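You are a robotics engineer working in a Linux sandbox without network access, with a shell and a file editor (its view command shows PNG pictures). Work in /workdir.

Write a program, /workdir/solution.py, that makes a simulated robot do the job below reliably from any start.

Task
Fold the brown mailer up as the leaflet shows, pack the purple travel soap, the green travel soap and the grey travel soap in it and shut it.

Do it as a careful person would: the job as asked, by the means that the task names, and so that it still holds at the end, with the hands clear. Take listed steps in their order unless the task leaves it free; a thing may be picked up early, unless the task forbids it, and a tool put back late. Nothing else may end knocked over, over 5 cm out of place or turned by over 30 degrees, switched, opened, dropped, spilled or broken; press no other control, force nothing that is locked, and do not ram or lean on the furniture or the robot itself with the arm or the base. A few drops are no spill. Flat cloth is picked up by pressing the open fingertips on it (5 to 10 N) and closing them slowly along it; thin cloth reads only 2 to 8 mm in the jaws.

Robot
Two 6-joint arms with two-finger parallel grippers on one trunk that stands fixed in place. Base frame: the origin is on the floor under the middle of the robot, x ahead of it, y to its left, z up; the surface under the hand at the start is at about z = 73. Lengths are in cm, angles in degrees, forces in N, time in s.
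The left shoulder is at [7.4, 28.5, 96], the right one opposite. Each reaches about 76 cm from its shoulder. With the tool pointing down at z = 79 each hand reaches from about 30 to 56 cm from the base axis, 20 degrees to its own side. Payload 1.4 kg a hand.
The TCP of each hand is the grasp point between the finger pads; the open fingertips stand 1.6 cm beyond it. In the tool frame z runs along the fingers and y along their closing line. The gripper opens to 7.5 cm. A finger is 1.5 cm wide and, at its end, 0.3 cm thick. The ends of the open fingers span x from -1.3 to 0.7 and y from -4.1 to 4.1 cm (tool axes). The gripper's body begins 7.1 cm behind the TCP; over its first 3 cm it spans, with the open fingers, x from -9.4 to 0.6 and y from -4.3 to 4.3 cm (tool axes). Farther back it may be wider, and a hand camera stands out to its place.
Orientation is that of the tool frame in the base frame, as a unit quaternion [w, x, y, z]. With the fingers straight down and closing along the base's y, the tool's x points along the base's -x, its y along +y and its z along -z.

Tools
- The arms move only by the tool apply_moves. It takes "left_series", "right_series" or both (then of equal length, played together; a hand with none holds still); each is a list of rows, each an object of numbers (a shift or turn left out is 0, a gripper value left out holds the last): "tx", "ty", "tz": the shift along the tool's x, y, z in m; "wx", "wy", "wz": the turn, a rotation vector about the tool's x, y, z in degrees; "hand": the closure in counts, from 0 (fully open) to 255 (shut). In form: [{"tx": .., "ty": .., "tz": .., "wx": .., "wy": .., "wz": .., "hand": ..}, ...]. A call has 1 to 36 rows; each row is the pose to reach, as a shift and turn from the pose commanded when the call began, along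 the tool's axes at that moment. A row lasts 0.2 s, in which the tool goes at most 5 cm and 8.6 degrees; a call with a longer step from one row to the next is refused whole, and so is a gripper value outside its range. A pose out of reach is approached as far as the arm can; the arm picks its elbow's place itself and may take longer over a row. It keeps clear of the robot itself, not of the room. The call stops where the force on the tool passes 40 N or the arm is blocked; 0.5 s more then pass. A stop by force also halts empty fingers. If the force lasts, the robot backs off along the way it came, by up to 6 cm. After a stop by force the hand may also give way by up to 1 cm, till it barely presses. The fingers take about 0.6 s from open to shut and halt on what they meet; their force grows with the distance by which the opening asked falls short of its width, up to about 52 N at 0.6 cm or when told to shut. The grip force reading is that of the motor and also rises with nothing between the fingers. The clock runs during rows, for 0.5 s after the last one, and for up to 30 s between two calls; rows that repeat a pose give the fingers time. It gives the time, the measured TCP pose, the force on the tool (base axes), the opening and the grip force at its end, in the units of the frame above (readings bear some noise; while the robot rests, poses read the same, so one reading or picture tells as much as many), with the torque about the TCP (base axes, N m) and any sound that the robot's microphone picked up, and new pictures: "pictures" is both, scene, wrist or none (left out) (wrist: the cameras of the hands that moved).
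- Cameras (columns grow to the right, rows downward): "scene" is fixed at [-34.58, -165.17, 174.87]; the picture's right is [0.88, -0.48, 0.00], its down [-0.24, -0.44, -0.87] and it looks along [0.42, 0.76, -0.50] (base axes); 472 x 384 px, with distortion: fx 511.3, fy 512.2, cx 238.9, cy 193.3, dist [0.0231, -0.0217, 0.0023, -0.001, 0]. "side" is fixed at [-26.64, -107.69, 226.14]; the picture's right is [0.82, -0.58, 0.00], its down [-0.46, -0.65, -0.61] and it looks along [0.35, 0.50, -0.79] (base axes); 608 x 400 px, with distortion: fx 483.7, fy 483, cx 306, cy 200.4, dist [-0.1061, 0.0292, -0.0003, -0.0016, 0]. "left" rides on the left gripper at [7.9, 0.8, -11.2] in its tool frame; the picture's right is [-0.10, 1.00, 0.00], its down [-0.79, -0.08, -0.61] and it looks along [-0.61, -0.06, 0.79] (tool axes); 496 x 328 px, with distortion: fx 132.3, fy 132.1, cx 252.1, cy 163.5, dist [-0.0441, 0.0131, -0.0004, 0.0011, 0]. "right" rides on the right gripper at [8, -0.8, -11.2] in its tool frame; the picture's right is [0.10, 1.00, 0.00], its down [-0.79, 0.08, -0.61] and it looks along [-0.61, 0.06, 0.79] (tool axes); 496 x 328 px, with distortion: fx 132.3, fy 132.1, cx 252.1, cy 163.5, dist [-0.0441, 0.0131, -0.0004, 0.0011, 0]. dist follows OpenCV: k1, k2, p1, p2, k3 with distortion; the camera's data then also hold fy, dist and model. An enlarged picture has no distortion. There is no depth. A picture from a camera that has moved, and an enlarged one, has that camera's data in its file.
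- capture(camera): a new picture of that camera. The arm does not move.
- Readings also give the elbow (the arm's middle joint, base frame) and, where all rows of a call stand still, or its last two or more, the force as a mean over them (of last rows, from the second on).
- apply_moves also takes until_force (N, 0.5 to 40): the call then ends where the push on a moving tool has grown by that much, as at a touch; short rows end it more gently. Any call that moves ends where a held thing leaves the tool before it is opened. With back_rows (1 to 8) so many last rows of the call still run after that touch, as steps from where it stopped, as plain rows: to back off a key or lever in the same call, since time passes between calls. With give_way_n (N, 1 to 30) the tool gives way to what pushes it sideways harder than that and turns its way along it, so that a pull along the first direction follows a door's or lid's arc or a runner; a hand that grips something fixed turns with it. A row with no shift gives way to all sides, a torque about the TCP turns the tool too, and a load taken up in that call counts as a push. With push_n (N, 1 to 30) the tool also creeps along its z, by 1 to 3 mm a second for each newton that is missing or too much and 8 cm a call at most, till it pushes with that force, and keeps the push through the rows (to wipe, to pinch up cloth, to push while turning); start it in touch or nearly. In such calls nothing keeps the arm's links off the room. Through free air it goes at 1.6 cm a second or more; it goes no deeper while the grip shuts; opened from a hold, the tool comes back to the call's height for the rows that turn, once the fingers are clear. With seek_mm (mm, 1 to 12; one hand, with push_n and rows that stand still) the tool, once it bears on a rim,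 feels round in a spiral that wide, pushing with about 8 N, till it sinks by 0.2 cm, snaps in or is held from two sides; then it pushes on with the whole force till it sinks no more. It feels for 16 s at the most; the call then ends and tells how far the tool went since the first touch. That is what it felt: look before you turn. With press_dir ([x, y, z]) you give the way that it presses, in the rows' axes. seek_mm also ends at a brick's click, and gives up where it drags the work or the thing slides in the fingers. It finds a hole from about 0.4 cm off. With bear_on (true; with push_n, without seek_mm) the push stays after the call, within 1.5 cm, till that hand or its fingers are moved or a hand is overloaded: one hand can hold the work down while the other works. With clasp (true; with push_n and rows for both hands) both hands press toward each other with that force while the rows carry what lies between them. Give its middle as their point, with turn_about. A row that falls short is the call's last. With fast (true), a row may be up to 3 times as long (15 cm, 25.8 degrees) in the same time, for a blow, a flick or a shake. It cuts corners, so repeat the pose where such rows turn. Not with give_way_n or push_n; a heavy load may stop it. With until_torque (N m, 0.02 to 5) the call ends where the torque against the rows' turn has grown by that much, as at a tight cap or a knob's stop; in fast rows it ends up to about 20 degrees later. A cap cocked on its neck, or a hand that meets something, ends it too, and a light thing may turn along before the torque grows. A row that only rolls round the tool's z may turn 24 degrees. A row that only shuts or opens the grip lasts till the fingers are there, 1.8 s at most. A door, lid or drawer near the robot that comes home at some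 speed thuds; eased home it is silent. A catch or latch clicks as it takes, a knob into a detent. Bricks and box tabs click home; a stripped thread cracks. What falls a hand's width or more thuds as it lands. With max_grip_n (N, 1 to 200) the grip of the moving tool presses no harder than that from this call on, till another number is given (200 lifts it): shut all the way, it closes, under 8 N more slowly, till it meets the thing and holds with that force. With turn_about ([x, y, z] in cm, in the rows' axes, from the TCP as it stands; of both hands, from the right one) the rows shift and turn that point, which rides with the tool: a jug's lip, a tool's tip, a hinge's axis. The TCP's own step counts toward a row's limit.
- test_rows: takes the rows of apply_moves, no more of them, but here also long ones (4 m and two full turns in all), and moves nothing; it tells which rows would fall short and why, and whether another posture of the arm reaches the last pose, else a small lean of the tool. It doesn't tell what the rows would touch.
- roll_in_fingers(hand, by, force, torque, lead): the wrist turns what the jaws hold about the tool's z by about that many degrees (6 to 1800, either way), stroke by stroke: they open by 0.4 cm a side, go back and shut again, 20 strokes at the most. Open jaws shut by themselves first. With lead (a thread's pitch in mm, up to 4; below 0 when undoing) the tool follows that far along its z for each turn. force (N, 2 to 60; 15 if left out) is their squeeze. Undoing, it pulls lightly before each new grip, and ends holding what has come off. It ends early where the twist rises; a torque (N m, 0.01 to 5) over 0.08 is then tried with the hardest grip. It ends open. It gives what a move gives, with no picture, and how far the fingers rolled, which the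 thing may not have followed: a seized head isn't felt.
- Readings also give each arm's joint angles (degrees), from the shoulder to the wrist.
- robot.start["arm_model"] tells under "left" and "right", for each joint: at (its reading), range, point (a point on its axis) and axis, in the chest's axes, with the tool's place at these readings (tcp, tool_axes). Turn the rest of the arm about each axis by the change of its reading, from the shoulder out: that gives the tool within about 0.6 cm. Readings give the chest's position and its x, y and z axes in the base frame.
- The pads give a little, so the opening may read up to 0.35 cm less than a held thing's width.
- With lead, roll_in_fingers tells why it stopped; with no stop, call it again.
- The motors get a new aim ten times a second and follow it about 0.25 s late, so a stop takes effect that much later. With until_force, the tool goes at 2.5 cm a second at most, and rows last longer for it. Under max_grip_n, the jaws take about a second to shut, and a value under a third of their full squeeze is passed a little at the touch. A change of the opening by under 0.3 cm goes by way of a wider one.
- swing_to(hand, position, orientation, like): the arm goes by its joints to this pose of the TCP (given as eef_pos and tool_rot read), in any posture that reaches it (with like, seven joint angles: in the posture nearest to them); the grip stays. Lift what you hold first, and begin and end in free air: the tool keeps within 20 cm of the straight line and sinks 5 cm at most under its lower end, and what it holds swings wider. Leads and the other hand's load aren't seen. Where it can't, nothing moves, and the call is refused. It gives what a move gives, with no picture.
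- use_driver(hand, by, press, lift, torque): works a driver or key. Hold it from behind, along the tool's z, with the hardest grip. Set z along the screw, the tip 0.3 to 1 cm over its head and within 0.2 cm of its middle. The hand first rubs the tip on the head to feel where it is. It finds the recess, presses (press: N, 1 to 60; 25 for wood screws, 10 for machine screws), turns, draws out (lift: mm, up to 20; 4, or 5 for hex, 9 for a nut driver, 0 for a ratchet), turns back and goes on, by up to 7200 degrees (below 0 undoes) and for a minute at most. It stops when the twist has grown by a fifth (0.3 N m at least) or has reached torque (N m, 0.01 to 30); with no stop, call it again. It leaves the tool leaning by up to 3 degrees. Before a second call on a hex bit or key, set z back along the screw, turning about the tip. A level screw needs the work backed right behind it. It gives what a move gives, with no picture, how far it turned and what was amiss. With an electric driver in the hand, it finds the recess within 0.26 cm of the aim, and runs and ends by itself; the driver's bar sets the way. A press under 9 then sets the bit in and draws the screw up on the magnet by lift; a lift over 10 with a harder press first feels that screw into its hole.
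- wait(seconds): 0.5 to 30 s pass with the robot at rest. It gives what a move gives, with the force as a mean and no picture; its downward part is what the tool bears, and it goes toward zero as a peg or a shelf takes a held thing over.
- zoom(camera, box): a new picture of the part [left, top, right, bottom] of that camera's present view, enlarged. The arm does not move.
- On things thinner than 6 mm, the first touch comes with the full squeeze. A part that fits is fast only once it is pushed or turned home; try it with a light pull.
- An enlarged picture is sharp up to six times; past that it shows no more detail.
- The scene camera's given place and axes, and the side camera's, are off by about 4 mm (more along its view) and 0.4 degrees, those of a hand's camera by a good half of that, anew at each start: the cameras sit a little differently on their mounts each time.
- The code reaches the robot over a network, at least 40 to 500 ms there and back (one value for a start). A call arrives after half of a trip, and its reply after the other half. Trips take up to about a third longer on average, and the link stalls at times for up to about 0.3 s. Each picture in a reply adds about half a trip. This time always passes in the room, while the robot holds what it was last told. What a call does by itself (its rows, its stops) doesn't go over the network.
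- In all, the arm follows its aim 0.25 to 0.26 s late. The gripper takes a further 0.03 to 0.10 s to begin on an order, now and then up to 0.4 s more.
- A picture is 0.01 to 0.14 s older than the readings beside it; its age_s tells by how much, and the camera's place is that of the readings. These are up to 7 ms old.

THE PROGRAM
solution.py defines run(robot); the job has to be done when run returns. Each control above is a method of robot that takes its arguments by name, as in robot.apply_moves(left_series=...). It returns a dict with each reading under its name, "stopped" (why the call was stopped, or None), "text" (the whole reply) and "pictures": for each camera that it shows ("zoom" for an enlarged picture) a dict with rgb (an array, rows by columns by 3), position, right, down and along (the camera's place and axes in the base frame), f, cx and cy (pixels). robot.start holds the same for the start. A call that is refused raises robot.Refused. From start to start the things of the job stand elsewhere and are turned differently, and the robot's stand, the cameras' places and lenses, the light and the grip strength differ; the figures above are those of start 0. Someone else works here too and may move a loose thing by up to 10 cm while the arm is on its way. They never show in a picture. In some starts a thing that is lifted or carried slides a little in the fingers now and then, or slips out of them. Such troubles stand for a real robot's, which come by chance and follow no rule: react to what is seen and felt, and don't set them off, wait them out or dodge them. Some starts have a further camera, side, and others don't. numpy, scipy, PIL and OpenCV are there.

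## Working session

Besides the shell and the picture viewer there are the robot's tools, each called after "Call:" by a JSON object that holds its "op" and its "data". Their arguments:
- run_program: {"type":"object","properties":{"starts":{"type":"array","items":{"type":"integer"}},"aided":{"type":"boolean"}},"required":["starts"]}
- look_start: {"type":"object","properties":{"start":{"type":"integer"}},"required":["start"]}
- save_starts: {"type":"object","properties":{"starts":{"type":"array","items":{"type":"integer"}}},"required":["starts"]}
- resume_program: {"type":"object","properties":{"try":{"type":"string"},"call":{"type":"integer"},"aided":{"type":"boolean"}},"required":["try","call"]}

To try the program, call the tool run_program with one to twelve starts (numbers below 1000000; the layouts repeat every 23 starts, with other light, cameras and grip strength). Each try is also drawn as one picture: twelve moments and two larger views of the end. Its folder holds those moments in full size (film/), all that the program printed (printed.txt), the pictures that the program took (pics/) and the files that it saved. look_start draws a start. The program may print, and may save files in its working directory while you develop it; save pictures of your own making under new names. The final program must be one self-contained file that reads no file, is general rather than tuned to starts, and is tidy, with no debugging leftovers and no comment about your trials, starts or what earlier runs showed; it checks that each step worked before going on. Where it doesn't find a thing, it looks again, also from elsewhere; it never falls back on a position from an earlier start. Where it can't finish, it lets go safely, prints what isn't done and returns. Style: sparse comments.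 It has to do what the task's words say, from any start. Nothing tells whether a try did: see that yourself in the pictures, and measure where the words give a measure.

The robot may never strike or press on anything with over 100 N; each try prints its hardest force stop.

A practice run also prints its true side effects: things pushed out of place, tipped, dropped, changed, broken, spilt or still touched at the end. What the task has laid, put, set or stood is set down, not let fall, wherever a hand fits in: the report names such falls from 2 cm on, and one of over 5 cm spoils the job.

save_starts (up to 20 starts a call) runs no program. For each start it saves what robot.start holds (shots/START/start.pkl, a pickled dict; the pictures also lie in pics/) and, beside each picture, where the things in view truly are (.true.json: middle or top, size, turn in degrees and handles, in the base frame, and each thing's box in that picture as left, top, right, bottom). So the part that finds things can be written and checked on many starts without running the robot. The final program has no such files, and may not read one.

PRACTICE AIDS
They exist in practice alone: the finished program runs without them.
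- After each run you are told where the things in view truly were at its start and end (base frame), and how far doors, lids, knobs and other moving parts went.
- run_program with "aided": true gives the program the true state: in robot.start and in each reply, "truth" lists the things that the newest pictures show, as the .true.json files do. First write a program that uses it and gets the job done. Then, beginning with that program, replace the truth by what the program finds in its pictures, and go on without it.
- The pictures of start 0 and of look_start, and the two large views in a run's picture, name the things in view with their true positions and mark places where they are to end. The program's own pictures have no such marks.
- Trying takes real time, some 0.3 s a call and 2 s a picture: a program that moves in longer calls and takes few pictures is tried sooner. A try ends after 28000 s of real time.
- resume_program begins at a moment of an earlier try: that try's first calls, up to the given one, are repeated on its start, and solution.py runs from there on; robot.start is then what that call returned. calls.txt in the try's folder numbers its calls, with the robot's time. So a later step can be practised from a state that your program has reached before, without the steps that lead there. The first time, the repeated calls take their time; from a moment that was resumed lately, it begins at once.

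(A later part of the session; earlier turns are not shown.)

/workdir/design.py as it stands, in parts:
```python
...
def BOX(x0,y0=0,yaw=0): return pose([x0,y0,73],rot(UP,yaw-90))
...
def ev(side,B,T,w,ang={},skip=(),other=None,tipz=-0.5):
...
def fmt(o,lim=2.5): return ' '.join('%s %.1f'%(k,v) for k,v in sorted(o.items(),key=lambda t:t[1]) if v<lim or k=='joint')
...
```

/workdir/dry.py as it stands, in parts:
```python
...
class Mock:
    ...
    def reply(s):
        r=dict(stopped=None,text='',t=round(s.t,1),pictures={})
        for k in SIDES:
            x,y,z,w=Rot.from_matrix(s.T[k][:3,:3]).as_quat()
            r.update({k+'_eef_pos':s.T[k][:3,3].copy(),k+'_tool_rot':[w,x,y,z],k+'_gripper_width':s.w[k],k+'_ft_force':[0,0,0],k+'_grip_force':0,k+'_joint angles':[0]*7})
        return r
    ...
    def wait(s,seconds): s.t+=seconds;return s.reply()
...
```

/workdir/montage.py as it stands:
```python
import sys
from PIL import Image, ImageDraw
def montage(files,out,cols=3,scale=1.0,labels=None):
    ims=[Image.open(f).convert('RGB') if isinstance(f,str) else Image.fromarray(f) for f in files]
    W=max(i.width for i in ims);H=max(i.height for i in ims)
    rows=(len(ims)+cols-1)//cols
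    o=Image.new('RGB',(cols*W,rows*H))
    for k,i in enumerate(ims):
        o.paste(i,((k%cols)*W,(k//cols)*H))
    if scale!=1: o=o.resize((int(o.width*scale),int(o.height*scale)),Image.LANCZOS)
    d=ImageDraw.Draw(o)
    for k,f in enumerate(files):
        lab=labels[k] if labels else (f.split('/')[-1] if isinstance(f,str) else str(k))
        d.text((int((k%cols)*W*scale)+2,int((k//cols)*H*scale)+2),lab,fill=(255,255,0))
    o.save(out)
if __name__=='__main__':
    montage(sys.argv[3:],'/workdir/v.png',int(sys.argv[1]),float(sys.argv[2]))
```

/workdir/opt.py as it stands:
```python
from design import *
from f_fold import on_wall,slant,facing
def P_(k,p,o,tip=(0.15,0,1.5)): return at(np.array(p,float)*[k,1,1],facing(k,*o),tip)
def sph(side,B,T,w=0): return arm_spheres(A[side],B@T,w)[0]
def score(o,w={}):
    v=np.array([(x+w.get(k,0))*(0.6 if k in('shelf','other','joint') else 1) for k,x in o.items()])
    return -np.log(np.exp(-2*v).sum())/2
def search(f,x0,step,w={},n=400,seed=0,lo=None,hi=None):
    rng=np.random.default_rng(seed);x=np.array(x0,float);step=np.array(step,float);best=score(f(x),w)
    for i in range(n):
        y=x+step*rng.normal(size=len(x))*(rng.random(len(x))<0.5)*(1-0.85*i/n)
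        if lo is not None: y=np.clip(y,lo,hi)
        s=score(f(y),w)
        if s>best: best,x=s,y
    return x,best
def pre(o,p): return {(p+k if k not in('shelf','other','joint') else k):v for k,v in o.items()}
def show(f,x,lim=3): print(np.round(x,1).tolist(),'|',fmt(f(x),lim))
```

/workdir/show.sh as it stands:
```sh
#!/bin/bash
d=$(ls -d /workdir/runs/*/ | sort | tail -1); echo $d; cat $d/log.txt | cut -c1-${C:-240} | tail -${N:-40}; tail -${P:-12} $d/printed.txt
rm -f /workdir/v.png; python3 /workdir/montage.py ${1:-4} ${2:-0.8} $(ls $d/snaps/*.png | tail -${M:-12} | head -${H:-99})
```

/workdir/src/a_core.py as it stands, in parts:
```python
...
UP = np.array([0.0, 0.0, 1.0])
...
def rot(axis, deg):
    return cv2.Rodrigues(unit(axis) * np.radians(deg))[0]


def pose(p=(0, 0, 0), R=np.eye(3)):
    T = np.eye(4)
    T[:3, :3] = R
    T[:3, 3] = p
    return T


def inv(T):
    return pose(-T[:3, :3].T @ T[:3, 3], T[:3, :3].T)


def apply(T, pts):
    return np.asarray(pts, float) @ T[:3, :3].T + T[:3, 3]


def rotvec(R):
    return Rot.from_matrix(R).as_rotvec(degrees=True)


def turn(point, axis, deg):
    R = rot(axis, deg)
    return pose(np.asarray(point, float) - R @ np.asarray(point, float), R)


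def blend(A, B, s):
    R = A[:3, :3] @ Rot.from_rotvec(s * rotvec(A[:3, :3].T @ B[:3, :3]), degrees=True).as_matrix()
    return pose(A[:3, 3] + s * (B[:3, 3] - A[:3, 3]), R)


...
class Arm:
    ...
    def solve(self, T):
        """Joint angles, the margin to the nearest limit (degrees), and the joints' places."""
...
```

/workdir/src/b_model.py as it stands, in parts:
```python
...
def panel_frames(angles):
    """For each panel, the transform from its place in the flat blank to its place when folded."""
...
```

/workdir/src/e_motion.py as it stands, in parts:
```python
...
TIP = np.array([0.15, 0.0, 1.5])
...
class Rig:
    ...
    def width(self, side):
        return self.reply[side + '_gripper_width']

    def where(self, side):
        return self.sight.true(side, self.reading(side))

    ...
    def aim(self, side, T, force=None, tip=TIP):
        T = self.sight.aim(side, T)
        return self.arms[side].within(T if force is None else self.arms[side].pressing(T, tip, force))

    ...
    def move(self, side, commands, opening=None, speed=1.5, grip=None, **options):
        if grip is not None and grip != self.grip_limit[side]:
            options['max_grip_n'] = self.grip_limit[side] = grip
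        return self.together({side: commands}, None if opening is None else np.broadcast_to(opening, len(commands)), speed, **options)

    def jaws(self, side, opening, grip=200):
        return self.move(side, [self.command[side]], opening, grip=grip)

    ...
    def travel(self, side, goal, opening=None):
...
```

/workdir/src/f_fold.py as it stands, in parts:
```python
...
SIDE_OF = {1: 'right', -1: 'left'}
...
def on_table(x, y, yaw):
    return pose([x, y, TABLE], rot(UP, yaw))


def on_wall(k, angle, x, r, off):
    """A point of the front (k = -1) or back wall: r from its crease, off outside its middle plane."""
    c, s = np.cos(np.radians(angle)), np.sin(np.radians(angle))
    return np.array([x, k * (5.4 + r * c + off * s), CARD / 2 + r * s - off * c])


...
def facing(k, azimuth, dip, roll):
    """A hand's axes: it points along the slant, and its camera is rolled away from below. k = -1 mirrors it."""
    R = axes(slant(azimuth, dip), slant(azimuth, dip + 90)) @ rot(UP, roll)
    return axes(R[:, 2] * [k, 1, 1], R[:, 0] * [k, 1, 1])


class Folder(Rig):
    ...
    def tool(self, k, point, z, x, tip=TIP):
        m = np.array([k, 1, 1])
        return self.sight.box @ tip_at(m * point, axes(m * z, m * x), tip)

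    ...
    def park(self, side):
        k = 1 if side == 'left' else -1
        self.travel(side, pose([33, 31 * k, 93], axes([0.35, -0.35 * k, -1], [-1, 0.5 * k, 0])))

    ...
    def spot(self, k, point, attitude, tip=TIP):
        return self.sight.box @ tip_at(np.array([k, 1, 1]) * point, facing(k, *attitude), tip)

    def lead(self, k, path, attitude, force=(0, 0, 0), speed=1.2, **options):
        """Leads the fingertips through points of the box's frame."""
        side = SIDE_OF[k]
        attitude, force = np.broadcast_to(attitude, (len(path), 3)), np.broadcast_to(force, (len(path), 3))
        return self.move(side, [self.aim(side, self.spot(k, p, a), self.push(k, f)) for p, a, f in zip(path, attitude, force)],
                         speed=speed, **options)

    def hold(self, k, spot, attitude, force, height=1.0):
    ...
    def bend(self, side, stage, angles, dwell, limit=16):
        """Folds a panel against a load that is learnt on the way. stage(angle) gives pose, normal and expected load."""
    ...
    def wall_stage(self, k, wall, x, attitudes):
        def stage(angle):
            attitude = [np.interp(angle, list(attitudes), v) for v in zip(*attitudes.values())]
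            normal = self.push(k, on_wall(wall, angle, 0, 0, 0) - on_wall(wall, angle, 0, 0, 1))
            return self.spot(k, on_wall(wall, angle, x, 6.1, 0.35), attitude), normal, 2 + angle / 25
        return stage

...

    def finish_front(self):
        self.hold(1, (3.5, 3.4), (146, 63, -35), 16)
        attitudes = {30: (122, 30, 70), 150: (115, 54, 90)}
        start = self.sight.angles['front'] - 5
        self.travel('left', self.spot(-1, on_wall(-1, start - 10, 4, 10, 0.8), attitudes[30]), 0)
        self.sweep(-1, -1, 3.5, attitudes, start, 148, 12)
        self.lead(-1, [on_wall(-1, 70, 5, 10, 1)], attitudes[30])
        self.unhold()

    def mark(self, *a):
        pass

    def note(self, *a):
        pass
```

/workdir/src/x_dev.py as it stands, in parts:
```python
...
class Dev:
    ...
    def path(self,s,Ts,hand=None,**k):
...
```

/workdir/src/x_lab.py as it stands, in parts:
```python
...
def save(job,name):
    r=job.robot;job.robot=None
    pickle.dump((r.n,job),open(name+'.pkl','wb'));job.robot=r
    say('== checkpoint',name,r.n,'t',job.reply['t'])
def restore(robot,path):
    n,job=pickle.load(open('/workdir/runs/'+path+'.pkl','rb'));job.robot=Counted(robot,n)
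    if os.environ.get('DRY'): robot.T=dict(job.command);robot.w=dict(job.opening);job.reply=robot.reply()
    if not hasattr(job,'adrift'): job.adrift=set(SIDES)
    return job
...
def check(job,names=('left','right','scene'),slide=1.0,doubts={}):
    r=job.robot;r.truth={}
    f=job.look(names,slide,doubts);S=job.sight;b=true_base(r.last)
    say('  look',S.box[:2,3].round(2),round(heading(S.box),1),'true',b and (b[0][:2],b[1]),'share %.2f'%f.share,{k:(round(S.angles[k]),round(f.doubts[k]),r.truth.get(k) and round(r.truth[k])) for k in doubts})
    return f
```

View /workdir/v.png

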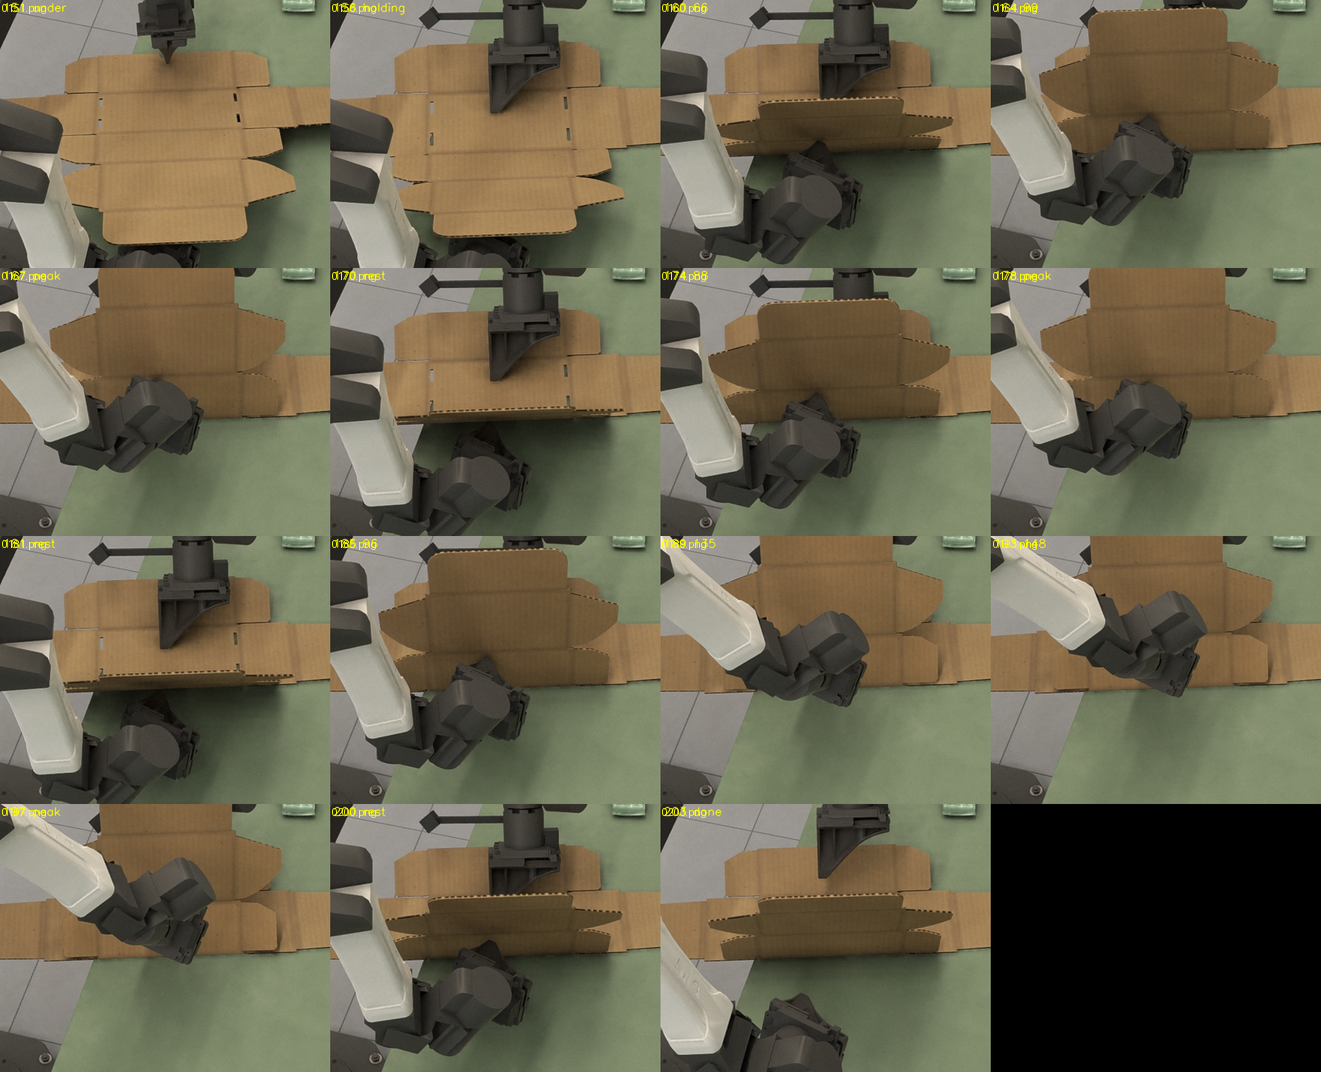

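```bash
cd /workdir; python3 - <<'E'
s=open('/workdir/src/f_fold.py').read()
a=s.index('    def finish_front');b=s.index('    def mark(')
new='''    def finish_front(self):
        self.hold(1, (3.9, 3.9), (135, 68, -42), 12)
        stage = self.wall_stage(-1, -1, -3.9, {30: (90, 18, 90), 95: (90, 22, 90), 148: (90, 52, 90)})
        start = self.sight.angles['front']
        self.travel('left', pose(-3 * self.sight.box[:3, 1]) @ stage(start - 6)[0], 0)
        self.bend('left', stage, np.linspace(start - 6, 148, 11), 12)
        self.lead(-1, [[-3.9, -12, 8]], (90, 30, 90))
        self.mark('front')
        self.lead(1, [[3.9, 3.9, CARD], [3.9, 3, 4], [4.5, 1, 11]], self.held[2])

    def grip_front(self, k):
        side, attitude = SIDE_OF[k], (180, 65, 0)
        self.travel(side, self.spot(k, [5, -6, 9], attitude), 4.5)
        self.lead(k, [[4.5, -5.8, 4.5]], attitude)
        self.move(side, [self.aim(side, self.spot(k, [4.5, -5.4, 4.5], attitude))], 0, grip=25)
        self.wait(1)
        self.gripped = side, inv(self.sight.box) @ self.spot(k, [4.5, -5.4, 4.5], attitude)

    def shift_box(self, goal, press=1.5):
        side, grasp = self.gripped
        box = self.sight.box
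        self.move(side, [self.aim(side, blend(box, goal, u) @ grasp, -press * UP) for u in np.linspace(0, 1, 7)[1:]])
        self.sight.box = goal

    def let_go(self):
        side, grasp = self.gripped
        self.jaws(side, 3.5)
        self.move(side, [self.aim(side, pose(5 * UP) @ self.sight.box @ grasp)])

    def fold_ear(self, k, wall, peak=130):
        angle = self.sight.angles['back' if wall > 0 else 'front']
        attitude = (180, 20, 90) if wall > 0 else (165, 24, 90)

        def point(a, r=3.4, off=0.6):
            c, s = np.cos(np.radians(a)), np.sin(np.radians(a))
            return on_wall(wall, angle, 10 + r * c + off * s, 3.0, off * c - r * s)

        self.travel(SIDE_OF[k], self.spot(k, point(0, 7, 2.5), attitude), 0)
        self.lead(k, [point(0, 3.4, 2)] + [point(a) for a in np.linspace(0, 65, 5)], attitude)
        self.mark('ear')
        self.lead(k, [point(a) for a in np.linspace(75, peak, 5)], attitude)
        self.wait(3)
        self.mark('ear peak', SIDE_OF[k])
        self.lead(k, [point(100), point(70), point(40, 5.5), point(30, 8)], attitude)

    def roll_side(self, k):
        side, flat = SIDE_OF[k], self.sight.box
        upper = 1 if k > 0 else -1

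        def point(outer, rolled, r=4.0, off=0.35):
            F = panel_frames({**FLAT, 'outerR': outer, 'topR': rolled / 2, 'innerR': rolled / 2})['innerR']
            return apply(F, [18.33 + r, 0, CARD / 2 - off])

        def hand(p, dip, lean=0, opening=0):
            R = rot([1, 0, 0], lean) @ facing(1, 180, dip, 90)
            return self.tool(k, p, R[:, 2], R[:, 0], TIP + [0, -upper * (opening / 2 + 0.15), 0])

        self.travel(side, hand([29, 0, 2.2], 19), 0)
        self.shift_box(flat @ turn([-k * 10.33, 0, 0], [0, -k, 0], 10), 0)
        self.sight.box = flat
        self.move(side, [self.aim(side, hand([22, 0, 2], 18))])
        self.mark('under', side)
        self.sight.box = flat @ turn([-k * 10.33, 0, 0], [0, -k, 0], 10)
        self.shift_box(flat)
        for stages in ([(15, 8, 18, 0, 0), (30, 20, 18, 0, 0), (45, 30, 22, 0, 0), (60, 40, 28, 0, 0)],
                       [(75, 50, 40, 5, 0), (85, 62, 52, 10, 0), (90, 75, 65, 16, 0), (90, 90, 78, 22, 0)],
                       [(90, 95, 90, 22, 5.8), (90, 110, 90, 22, 5.6), (90, 125, 90, 22, 5)],
                       [(90, 140, 90, 22, 4.2), (90, 155, 90, 22, 3.2), (90, 170, 90, 22, 2)]):
            self.move(side, [self.aim(side, hand(point(a, b), *rest)) for a, b, *rest in stages], [s[-1] for s in stages])
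            self.mark('%d %d' % stages[-1][:2], side)
        T = hand([9.3, 0, 3.0], 90, 22, 1)
        self.move(side, [self.aim(side, T)], 0, grip=30)
        self.wait(1.5)
        self.mark('shut', side)
        self.jaws(side, 3)
        self.move(side, [self.aim(side, pose(7 * UP) @ T)])
        self.mark('open', side)

'''
open('/workdir/src/f_fold.py','w').write(s[:a]+new+s[b:])
E
python3 -c "
import sys;sys.path.insert(0,'/workdir/src')
from f_fold import *
print(facing(1,180,0,90).round(2)); print((rot([1,0,0],22)@facing(1,180,90,90)).round(2))"
cat > solution.py <<'E'
import sys
sys.path.insert(0,'/workdir/src')
from x_lab import *
DRY=os.environ.get('DRY')
def run(robot):
    j=restore(robot,'056_start14/back');S=j.sight
    S.angles.update(back=79,lid=-12,front=28)
    j.park('left');check(j,doubts={'back':5,'lid':5,'front':3})
    j.finish_front();S.angles['front']=80
    j.park('left');check(j,doubts={'back':5,'lid':5,'front':8})
    save(j,'walls')
    j.grip_front(1);j.shift_box(on_table(42,0,-90));j.mark('turned');check(j,doubts={'back':5,'lid':5,'front':8})
    save(j,'turned')
    j.fold_ear(-1,-1);S.angles['ear_fL']=70
    j.fold_ear(-1,1);S.angles['ear_bL']=70;j.mark('ears')
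    save(j,'earsL')
    j.roll_side(-1)
    save(j,'sideL')
E
python3 dry.py 14
```

```text
[[-0. -0. -1.]
 [-1. -0.  0.]
 [-0.  1.  0.]]
[[-0.   -1.   -0.  ]
 [-0.93  0.    0.37]
 [-0.37  0.   -0.93]]
== checkpoint walls 235 t 46.0
== checkpoint turned 245 t 54.1
== checkpoint earsL 260 t 80.9
robot time 81 cpu 2Traceback (most recent call last):
  File "/workdir/dry.py", line 44, in <module>
    try: runpy.run_path('/workdir/solution.py')['run'](m)
         ~~~~~~~~~~~~~~~~~~~~~~~~~~~~~~~~~~~~~~~~~~~~~^^^
  File "/workdir/solution.py", line 17, in run
    j.roll_side(-1)
    ~~~~~~~~~~~^^^^
  File "/workdir/src/f_fold.py", line 266, in roll_side
    self.travel(side, hand([29, 0, 2.2], 19), 0)
    ~~~~~~~~~~~^^^^^^^^^^^^^^^^^^^^^^^^^^^^^^^^^
  File "/workdir/src/e_motion.py", line 189, in travel
    way = self.route(side, goal, self.width(side))
  File "/workdir/src/e_motion.py", line 141, in route
    raise Trouble('the %s hand cannot reach its place' % side)
e_motion.Trouble: the left hand cannot reach its place
```

```bash
cd /workdir; cat > g8.py <<'E'
from opt import *
for x0,y0 in ((38,0),(42,0),(42,6)):
  B=BOX(x0,y0,0)
  for az in (180,165,150,135):
    print(x0,y0,az,' '.join('%.0f'%A['right'].solve(B@P_(1,p,(az,d,90)))[1] for p,d in (((29,-2,2.2),19),((22,0,2),18),((18,0,9),22),((9,0,12),45),((13.5,7.5,3),20),((17,7.5,3),20))),A['right'].solve(B@P_(1,(29,-2,2.2),(az,19,90)))[0].round(),fmt(ev('right',B,P_(1,(29,-2,2.2),(az,19,90)),0)))
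E
python3 g8.py
```

```text
38 0 180 9 21 21 44 18 19 [-25.  71.  81.  79.  31. -55.] table -0.5 joint 1.8
38 0 165 22 16 21 49 22 20 [-29.  62. 100.  54.  24. -38.] table 0.8 joint 4.3
38 0 150 17 19 27 40 33 28 [-32.  52. 123.  12.  19.  -8.] table 1.3 joint 3.4
38 0 135 20 4 17 31 11 15 [-34.  50. 144. -43.  22.  30.] table 1.3 joint 3.9
42 0 180 2 20 21 44 18 11 [-23.  77.  66.  86.  29. -52.] table -0.3 joint 0.5
42 0 165 20 16 21 49 22 20 [-26.  65.  91.  54.  22. -31.] table 1.3 joint 4.0
42 0 150 17 20 28 50 33 29 [-29.  53. 117.   6.  19.   4.] table 1.3 joint 3.4
42 0 135 22 11 26 41 20 23 [-30.  52. 138. -48.  24.  40.] table 1.3 joint 4.4
42 6 180 21 17 20 46 19 18 [-15.  70.  80.  67.  24. -39.] table 0.7 joint 4.3
42 6 165 17 18 25 53 27 24 [-18.  57. 107.  23.  19.  -8.] table 1.3 joint 3.4
42 6 150 20 26 36 54 34 36 [-19.  52. 131. -32.  22.  31.] table 1.3 joint 4.0
42 6 135 14 -1 19 42 17 18 [-18.  56. 145. -74.  32.  57.] table 1.3 joint 2.8
```

```bash
cd /workdir; sed -i 's/facing(1, 180, dip, 90)/facing(1, np.interp(dip, [20, 60], [165, 180]), dip, 90)/; s/\[0, -upper \* (opening/[0, k * (opening/; /upper = 1 if k/d; s/hand(\[29, 0, 2.2\], 19)/hand([29, -2, 2.2], 19)/' src/f_fold.py; python3 dry.py 14
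```

```text
== checkpoint walls 235 t 46.0
== checkpoint turned 245 t 54.1
== checkpoint earsL 260 t 80.9
== checkpoint sideL 279 t 100.1
robot time 100 cpu 2
```

Call:
{"op": "resume_program", "data": {"try": "056_start14", "call": 203, "aided": true}}

```text
start 14: the program ran to its end; ended at 478 s after 84 calls; force stops 0; side effects: parcel front is still touched; picture: runs/057_start14/film.png
truly, at the start (base frame, cm): brown mailer middle [46.9, -2.9, 73.1], turned -85.0 degrees; travel soap middle [42.4, 25.9, 73.9], turned 11.0 degrees; brown mailer inside top [47.3, -2.8, 73.3], turned -85.0 degrees; travel soap middle [54.5, 37.3, 73.9], turned 102.0 degrees; travel soap middle [49.8, -45.8, 73.9], turned -98.0 degrees; brown mailer left front ear middle [36.9, 8.7, 73.1], turned to -0.0 degrees (shut 90.0, open 0.0); brown mailer left wall top middle [45.2, 15.0, 73.1], turned to 0.0 degrees (shut 90.0, open 0.0); brown mailer left inner wall middle [44.9, 19.0, 73.1], turned to 0.0 degrees (shut 90.0, open 0.0); brown mailer left outer wall middle [45.6, 11.1, 73.1], turned to -0.0 degrees (shut 90.0, open 0.0); brown mailer front wall middle [37.9, -3.7, 73.1], turned to -0.0 degrees (shut 90.0, open 0.0); brown mailer right front ear middle [39.1, -16.0, 73.1], turned to -0.0 degrees (shut 90.0, open 0.0); brown mailer left back ear middle [54.6, 10.3, 73.1], turned to 0.0 degrees (shut 90.0, open 0.0); brown mailer right outer wall middle [48.1, -16.8, 73.1], turned to -0.0 degrees (shut 90.0, open 0.0); brown mailer right wall top middle [48.5, -20.8, 73.1], turned to 0.0 degrees (shut 90.0, open 0.0); brown mailer right inner wall middle [48.8, -24.7, 73.1], turned to 0.0 degrees (shut 90.0, open 0.0); brown mailer back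 wall middle [55.9, -2.0, 73.1], turned to -0.0 degrees (shut 90.0, open 0.0)
truly, at the end (base frame, cm): brown mailer middle [42.8, 0.4, 73.1], turned -90.0 degrees; travel soap middle [41.5, 47.4, 73.9], turned 13.0 degrees; brown mailer inside top [43.2, 0.4, 73.3], turned -90.0 degrees; travel soap middle [54.5, 37.3, 73.9], turned 102.0 degrees; travel soap middle [49.8, -45.8, 73.9], turned -98.0 degrees; brown mailer front wall middle [37.4, 0.4, 76.8], turned to 88.7 degrees (shut 90.0, open 0.0); brown mailer left front ear middle [39.6, 11.4, 76.7], turned to 65.1 degrees (shut 90.0, open 0.0); brown mailer right front ear middle [37.3, -11.9, 76.7], turned to 0.0 degrees (shut 90.0, open 0.0); brown mailer left back ear middle [49.1, 12.8, 76.6], turned to 5.0 degrees (shut 90.0, open 0.0); brown mailer left outer wall middle [42.9, 14.4, 73.2], turned to 0.0 degrees (shut 90.0, open 0.0); brown mailer left lid wing middle [52.9, 12.3, 84.7], turned to 0.2 degrees (shut 90.0, open 0.0); brown mailer right outer wall middle [42.8, -13.6, 73.2], turned to 0.3 degrees (shut 90.0, open 0.0); brown mailer left wall top middle [42.9, 18.4, 73.3], turned to 20.6 degrees (shut 90.0, open 0.0); brown mailer back wall middle [49.3, 0.4, 76.7], turned to 73.1 degrees (shut 90.0, open 0.0); brown mailer right back ear middle [49.3, -12.0, 76.5], turned to -1.1 degrees (shut 90.0, open 0.0); brown mailer left inner wall middle [42.9, 22.1, 74.6], turned to -1.0 degrees (shut 90.0, open 0.0)
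truly, parts that move: brown mailer left front ear turns from 90 (shut) to 0 (open) degrees: -0 at the start, -0 to 115.3 on the way, 65.1 at the end; brown mailer left wall top turns from 90 (shut) to 0 (open) degrees: 0 at the start, 0 to 20.6 on the way, 20.6 at the end; brown mailer left inner wall turns from 90 (shut) to 0 (open) degrees: 0 at the start, -1.1 to 3.5 on the way, -1 at the end; brown mailer left outer wall turns from 90 (shut) to 0 (open) degrees: -0 at the start, -0.5 to 2.9 on the way, 0 at the end; brown mailer front wall turns from 90 (shut) to 0 (open) degrees: -0 at the start, -0 to 115 on the way, 88.7 at the end; brown mailer right front ear turns from 90 (shut) to 0 (open) degrees: -0 at the start, -0 to 0.1 on the way, 0 at the end; brown mailer left back ear turns from 90 (shut) to 0 (open) degrees: 0 at the start, -11 to 17.5 on the way, 5 at the end; brown mailer right outer wall turns from 90 (shut) to 0 (open) degrees: -0 at the start, -0.3 to 2.5 on the way, 0.3 at the end
```

```bash
cd /workdir; N=70 M=20 C=200 ./show.sh 5 0.65
```

```text
/workdir/runs/057_start14/
  look [41.78  7.63] -162.9 true ([41.6, 7.7], -163.0) share 0.91 {'back': (80, 1, 79), 'lid': (-12, 2, -12), 'front': (27, 1, 28)}
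      21 [  3.8 -11.1   3. ] -0.96 2.8 [4.1 3.5 0.2]
      34 [  4.  -10.6   3.5] -0.24 1.6 [4.  3.5 0.3]
      46 [ 4.  -9.9  4.2] 0.14 1.6 [4.1 3.5 0.2]
# 215 46 ([41.6, 7.7], 73.2, -163.0, 0) {'front': 45, 'back': 79, 'ear_bR': -1, 'lid': -12, 'ear_bL': -1}
      59 [ 4.  -9.   5.1] 0.17 2.4 [4.1 3.4 0.2]
      72 [ 4.  -7.7  5.8] 0.06 3.5 [4.1 3.4 0.4]
      85 [ 4.  -6.4  6.2] 0.08 4.2 [4.1 3.3 0.4]
# 219 84 ([41.6, 7.6], 73.7, -163.0, 5) {'front': 75, 'back': 77, 'ear_bR': -1, 'outerR': 1, 'lid': -12, 'ear_bL': -1}
      97 [ 4. -5.  6.] 0.02 5.1 [4.1 3.3 0.4]
      110 [ 4.  -4.   5.3] 0.06 5.8 [4.1 3.2 0.3]
   ! 222 apply_moves None ['left hand out of reach, approached as far as the arm can: row 1 (row 1: the arm would meet the other arm; short by 0.5 cm and 2.0 degrees)']
      123 [ 4.  -3.8  5.1] 0.97 6.8 [4.1 3.2 0.3]
# 223 122 ([41.6, 7.7], 73.2, -163.0, 0) {'front': 109, 'back': 77, 'ear_bR': -1, 'lid': -12, 'ear_bL': -1}
   ! 224 apply_moves None ['left hand out of reach, approached as far as the arm can: row 1 (row 1: the arm would meet the other arm; short by 0.8 cm and 4.0 degrees)']
      135 [ 4.  -3.6  5. ] 1.87 9.3 [4.1 3.2 0.3]
   ! 225 apply_moves None ['left hand out of reach, approached as far as the arm can: row 1 (row 1: the arm would meet the other arm; short by 1.0 cm and 5.0 degrees)']
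      148 [ 4.  -3.6  5. ] 2.86 11.8 [4.1 3.2 0.3]
   ! 226 apply_moves None ['right hand out of reach, approached as far as the arm can: row 1 (row 1: the arm would meet the other arm; short by 0.8 cm and 1.0 degrees)']
      148 [ 4.  -3.5  5. ] 2.78 13.8 [4.1 3.2 0.3]
# 227 148 ([41.6, 7.7], 73.2, -163.0, 0) {'front': 112, 'back': 77, 'ear_bR': -1, 'lid': -12, 'ear_bL': -1}
   ! 228 apply_moves None ['right hand out of reach, approached as far as the arm can: row 1 (row 1: the arm would meet the other arm; short by 0.7 cm and 1.0 degrees)']
      148 [ 4.  -3.3  4.9] 2.56 15.8 [4.1 3.2 0.3]
      148 [ 4.  -3.3  4.9] 2.59 16.0 [4.1 3.2 0.3]
      148 [ 4.  -3.3  4.9] 2.59 16.0 [4.1 3.2 0.3]
# 231 148 ([41.6, 7.7], 73.2, -163.0, 0) {'front': 114, 'back': 77, 'ear_bR': -1, 'lid': -12, 'ear_bL': -1}
# 233 peak ([41.6, 7.7], 73.2, -163.0, 0) {'front': 115, 'back': 77, 'ear_bR': -1, 'lid': -12, 'ear_bL': -1}
   ! 234 apply_moves None ['left hand out of reach, approached as far as the arm can: row 12 (row 12: joint 4 at its end (1 is at the shoulder); short by 0.7 cm and 3.0 degrees)']
# 236 front ([41.6, 7.7], 73.1, -163.0, 0) {'back': 76, 'ear_bR': -1, 'front': 67, 'lid': -12, 'ear_bL': -1}
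  look [41.78  7.55] -162.8 true ([41.6, 7.6], -163.0) share 0.93 {'back': (76, 1, 76), 'lid': (-13, 2, -12), 'front': (67, 1, 67)}
== checkpoint walls 242 t 411.1
# 250 turned ([42.3, 1.3], 73.1, -89.0, 0) {'front': 88, 'back': 72, 'ear_bR': -1, 'lid': -12}
  look [42.35  1.15] -89.2 true ([42.3, 1.3], -89.0) share 0.92 {'back': (73, 1, 72), 'lid': (-13, 1, -12), 'front': (88, 1, 88)}
== checkpoint turned 253 t 423.8
# 256 ear ([42.5, 1.0], 73.1, -90.0, 0) {'ear_fL': 52, 'front': 88, 'ear_bL': -1, 'back': 72, 'ear_bR': -1}
# 259 ear peak ([42.6, 1.0], 73.1, -90.0, 0) {'ear_fL': 115, 'front': 88, 'ear_bL': -1, 'back': 72, 'ear_bR': -1}
      tip [-8.61 -2.16  3.3 ] F [ 1.9 -0.3 -0.3] w 0.0
# 263 ear ([42.5, 1.0], 73.2, -89.0, 0) {'ear_bL': 18, 'front': 88, 'ear_fL': 65, 'back': 98, 'lid': -12}
# 266 ear peak ([42.2, 0.9], 73.1, -88.0, 0) {'ear_bL': 4, 'front': 89, 'ear_fL': 65, 'back': 103, 'lid': -11}
      tip [-8.8   4.65  4.05] F [ 1.1 -2.9 -0.6] w 0.0
# 268 ears ([41.9, 1.1], 73.1, -87.0, 0) {'front': 89, 'ear_bL': 5, 'ear_fL': 65, 'back': 79, 'ear_bR': -1}
== checkpoint earsL 268 t 454.9
   ! 269 apply_moves None ['the left forearm leant on something, up to 5 N']
# 272 under ([43.0, -1.4], 73.3, -91.0, 1) {'innerL': 1, 'front': 89, 'topL': 2, 'outerR': 1, 'back': 77, 'outerL': 3, 'ear_bR': -1, 'ear_fL': 65, 'ear_bL': 5}
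      tip [-22.85   0.33   1.37] F [ 3.5 -0.1  0. ] w 0.0
# 275 60 40 ([42.7, -0.5], 73.2, -91.0, 0) {'front': 89, 'ear_fL': 65, 'innerL': -1, 'topL': 21, 'ear_bL': 5, 'back': 73, 'ear_bR': -1}
      tip [-13.85  -0.08  10.8 ] F [-0.2 -0.7 -0.3] w 0.0
# 277 90 90 ([42.8, -0.4], 73.1, -91.0, 0) {'front': 89, 'ear_fL': 65, 'ear_bL': 5, 'back': 73, 'topL': 21, 'lid': -12, 'ear_bR': -1}
      tip [-6.1  -0.06  8.09] F [-0.1 -0.1  0.5] w 0.0
# 279 90 125 ([42.8, -0.4], 73.1, -91.0, 0) {'ear_fL': 65, 'front': 89, 'ear_bL': 5, 'topL': 21, 'innerL': -1, 'back': 73, 'ear_bR': -1}
      tip [-8.78  0.08  6.07] F [ 0.1  0.3 -1.4] w 4.99
# 281 90 170 ([42.8, -0.4], 73.1, -91.0, 0) {'ear_fL': 65, 'front': 89, 'ear_bL': 5, 'topL': 21, 'innerL': -1, 'back': 73, 'ear_bR': -1}
      tip [-9.61  0.05  3.88] F [ 0.1  0.3 -1.2] w 2.02
# 284 shut ([42.8, 0.4], 73.1, -90.0, 0) {'ear_fL': 88, 'front': 89, 'ear_bL': 5, 'topL': 21, 'innerL': -1, 'back': 73, 'ear_bR': -1}
      tip [-9.34  0.3   3.38] F [-0.5  0.2 -1.3] w 0.22
# 287 open ([42.8, 0.4], 73.1, -90.0, 0) {'front': 89, 'ear_fL': 65, 'ear_bL': 5, 'topL': 21, 'back': 73, 'ear_bR': -1, 'innerL': -1}
      tip [-9.89 -0.26  9.61] F [-0.5 -0.4  1.9] w 3.02
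== checkpoint sideL 287 t 477.6
```

View /workdir/v.png

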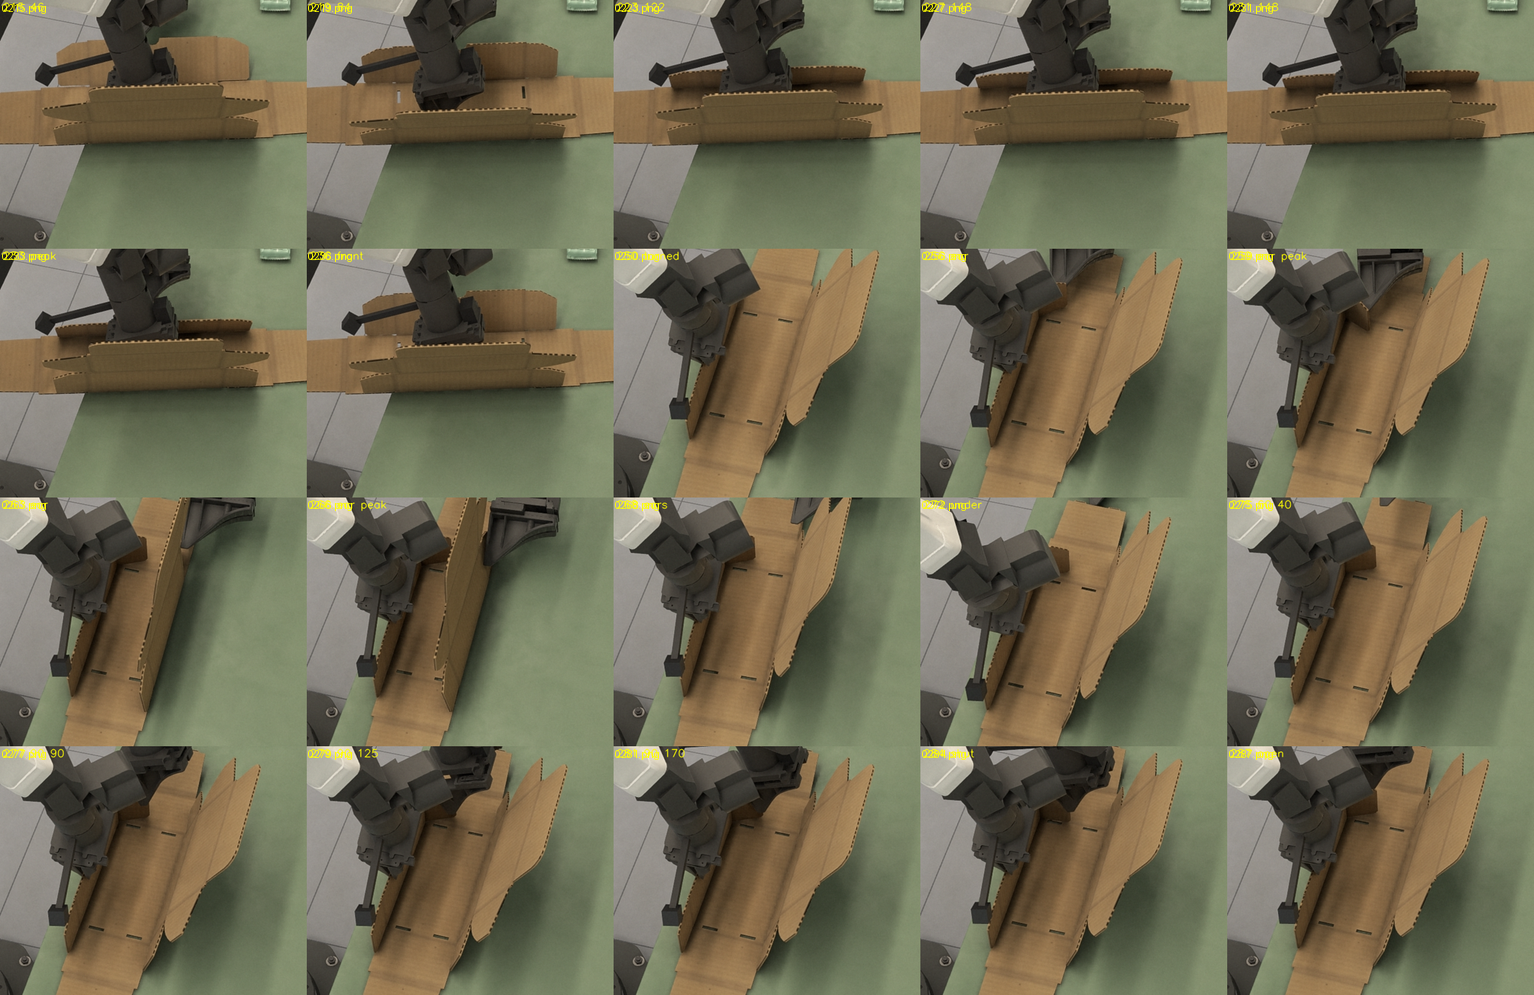

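```bash
cd /workdir; python3 - <<'E'
s=open('/workdir/src/f_fold.py').read()
s=s.replace("self.hold(1, (3.9, 3.9), (135, 68, -42), 12)","self.hold(1, (5.5, 3.9), (140, 66, -42), 10)")
s=s.replace("self.wall_stage(-1, -1, -3.9, {30: (90, 18, 90), 95: (90, 22, 90), 148: (90, 52, 90)})","self.wall_stage(-1, -1, -2.5, {30: (100, 19, 90), 95: (100, 21, 90), 148: (105, 30, 90)})")
s=s.replace("np.linspace(start - 6, 148, 11), 12)","np.linspace(start - 6, 152, 11), 12)")
s=s.replace("self.lead(1, [[3.9, 3.9, CARD], [3.9, 3, 4], [4.5, 1, 11]]","self.lead(1, [[5.5, 3.9, CARD], [5.5, 3, 4], [6, 1, 11]]")
s=s.replace("attitude = (180, 20, 90) if wall > 0 else (165, 24, 90)","attitude = (188, 27, 90) if wall > 0 else (165, 27, 90)")
s=s.replace("def point(a, r=3.4, off=0.6)","def point(a, r=3.8, off=0.6)").replace("10 + r * c + off * s, 3.0,","10 + r * c + off * s, 1.3,").replace("peak=130","peak=140").replace("point(0, 3.4, 2)","point(0, 3.8, 2)")
open('/workdir/src/f_fold.py','w').write(s)
E
cat > solution.py <<'E'
import sys
sys.path.insert(0,'/workdir/src')
from x_lab import *
DRY=os.environ.get('DRY')
def run(robot):
    j=restore(robot,'056_start14/back');S=j.sight
    S.angles.update(back=79,lid=-12,front=28)
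    j.park('left');check(j,doubts={'back':5,'lid':5,'front':3})
    j.finish_front();S.angles['front']=80
    j.park('left');check(j,doubts={'back':5,'lid':5,'front':8})
    save(j,'walls')
    j.grip_front(1);j.shift_box(on_table(42,-4,-90));j.mark('turned');check(j,doubts={'back':5,'lid':5,'front':8})
    save(j,'turned')
    j.fold_ear(-1,-1);S.angles['ear_fL']=70
    j.fold_ear(-1,1);S.angles['ear_bL']=70;j.mark('ears')
    save(j,'earsL')
    flat=S.box;side,g=j.gripped
    def rep(tag):
        j.mark(tag);T=inv(flat)@j.where(side)@inv(g);j.note(T[:3,3].round(1),rotvec(T[:3,:3]).round(1),j.width(side),j.reply[side+'_grip_force'])
    rep('flat')
    j.shift_box(flat@turn([10.33,0,0],[0,1,0],12),0);rep('tilt')
    j.jaws(side,0,200);rep('hard')
    j.shift_box(pose(1.5*UP)@flat@turn([10.33,0,0],[0,1,0],20),0);rep('tilt')
    j.shift_box(pose(5*UP)@flat,0);rep('lift')
    j.shift_box(flat);rep('flat')
E
python3 dry.py 14
```

```text
== checkpoint walls 235 t 46.6
== checkpoint turned 245 t 55.7
   ! 253 apply_moves None ['MARGIN left 1.3 [ -1.  87.  34.  71. 153.  13.]']
   ! 254 apply_moves None ['MARGIN left 3.0 [ -3.  85.  39.  66. 153.  11.]']
== checkpoint earsL 260 t 83.9
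robot time 91 cpu 2
```

Call:
{"op": "resume_program", "data": {"try": "056_start14", "call": 203, "aided": true}}

```text
start 14: the program ran to its end; ended at 463 s after 71 calls; force stops 0; side effects: parcel front is still touched; picture: runs/058_start14/film.png
truly, at the start (base frame, cm): brown mailer middle [46.9, -2.9, 73.1], turned -85.0 degrees; travel soap middle [42.4, 25.9, 73.9], turned 11.0 degrees; brown mailer inside top [47.3, -2.8, 73.3], turned -85.0 degrees; travel soap middle [54.5, 37.3, 73.9], turned 102.0 degrees; travel soap middle [49.8, -45.8, 73.9], turned -98.0 degrees; brown mailer left front ear middle [36.9, 8.7, 73.1], turned to -0.0 degrees (shut 90.0, open 0.0); brown mailer left wall top middle [45.2, 15.0, 73.1], turned to 0.0 degrees (shut 90.0, open 0.0); brown mailer left inner wall middle [44.9, 19.0, 73.1], turned to 0.0 degrees (shut 90.0, open 0.0); brown mailer left outer wall middle [45.6, 11.1, 73.1], turned to -0.0 degrees (shut 90.0, open 0.0); brown mailer front wall middle [37.9, -3.7, 73.1], turned to -0.0 degrees (shut 90.0, open 0.0); brown mailer right front ear middle [39.1, -16.0, 73.1], turned to -0.0 degrees (shut 90.0, open 0.0); brown mailer left back ear middle [54.6, 10.3, 73.1], turned to 0.0 degrees (shut 90.0, open 0.0); brown mailer right outer wall middle [48.1, -16.8, 73.1], turned to -0.0 degrees (shut 90.0, open 0.0); brown mailer right wall top middle [48.5, -20.8, 73.1], turned to 0.0 degrees (shut 90.0, open 0.0); brown mailer right inner wall middle [48.8, -24.7, 73.1], turned to 0.0 degrees (shut 90.0, open 0.0); brown mailer back wall middle [55.9, -2.0, 73.1], turned to -0.0 degrees (shut 90.0, open 0.0)
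truly, at the end (base frame, cm): brown mailer middle [42.4, -3.7, 73.9], turned -90.0 degrees; travel soap middle [42.0, 46.9, 73.9], turned 11.0 degrees; brown mailer inside top [42.8, -3.7, 74.0], turned -90.0 degrees; travel soap middle [54.5, 37.3, 73.9], turned 102.0 degrees; travel soap middle [49.8, -45.8, 73.9], turned -98.0 degrees; brown mailer left wall top middle [42.3, 14.2, 73.2], turned to 0.7 degrees (shut 90.0, open 0.0); brown mailer left inner wall middle [42.2, 18.1, 73.2], turned to 0.5 degrees (shut 90.0, open 0.0); brown mailer front wall middle [36.9, -3.5, 77.5], turned to 88.9 degrees (shut 90.0, open 0.0); brown mailer left outer wall middle [42.3, 10.2, 73.1], turned to 4.0 degrees (shut 90.0, open 0.0); brown mailer right front ear middle [36.9, -15.9, 78.2], turned to -1.0 degrees (shut 90.0, open 0.0); brown mailer left back ear middle [46.9, 7.5, 77.1], turned to 65.7 degrees (shut 90.0, open 0.0); brown mailer left front ear middle [39.1, 7.3, 76.7], turned to 68.7 degrees (shut 90.0, open 0.0); brown mailer right outer wall middle [42.4, -17.7, 74.9], turned to 0.5 degrees (shut 90.0, open 0.0); brown mailer left lid wing middle [53.0, 9.0, 84.3], turned to 0.7 degrees (shut 90.0, open 0.0); brown mailer back wall middle [49.0, -3.5, 77.3], turned to 69.6 degrees (shut 90.0, open 0.0); brown mailer right back ear middle [49.1, -15.8, 78.0], turned to -1.0 degrees (shut 90.0, open 0.0)
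truly, parts that move: brown mailer left front ear turns from 90 (shut) to 0 (open) degrees: -0 at the start, -10 to 121.2 on the way, 68.7 at the end; brown mailer left wall top turns from 90 (shut) to 0 (open) degrees: 0 at the start, -1.6 to 0.7 on the way, 0.7 at the end; brown mailer left inner wall turns from 90 (shut) to 0 (open) degrees: 0 at the start, -0.6 to 0.5 on the way, 0.5 at the end; brown mailer left outer wall turns from 90 (shut) to 0 (open) degrees: -0 at the start, -12.8 to 7.7 on the way, 4 at the end; brown mailer front wall turns from 90 (shut) to 0 (open) degrees: -0 at the start, -0 to 140 on the way, 88.9 at the end; brown mailer right front ear turns from 90 (shut) to 0 (open) degrees: -0 at the start, -10 to -0 on the way, -1 at the end; brown mailer left back ear turns from 90 (shut) to 0 (open) degrees: 0 at the start, -1.2 to 116.2 on the way, 65.7 at the end; brown mailer right outer wall turns from 90 (shut) to 0 (open) degrees: -0 at the start, -0.3 to 2.4 on the way, 0.5 at the end
```

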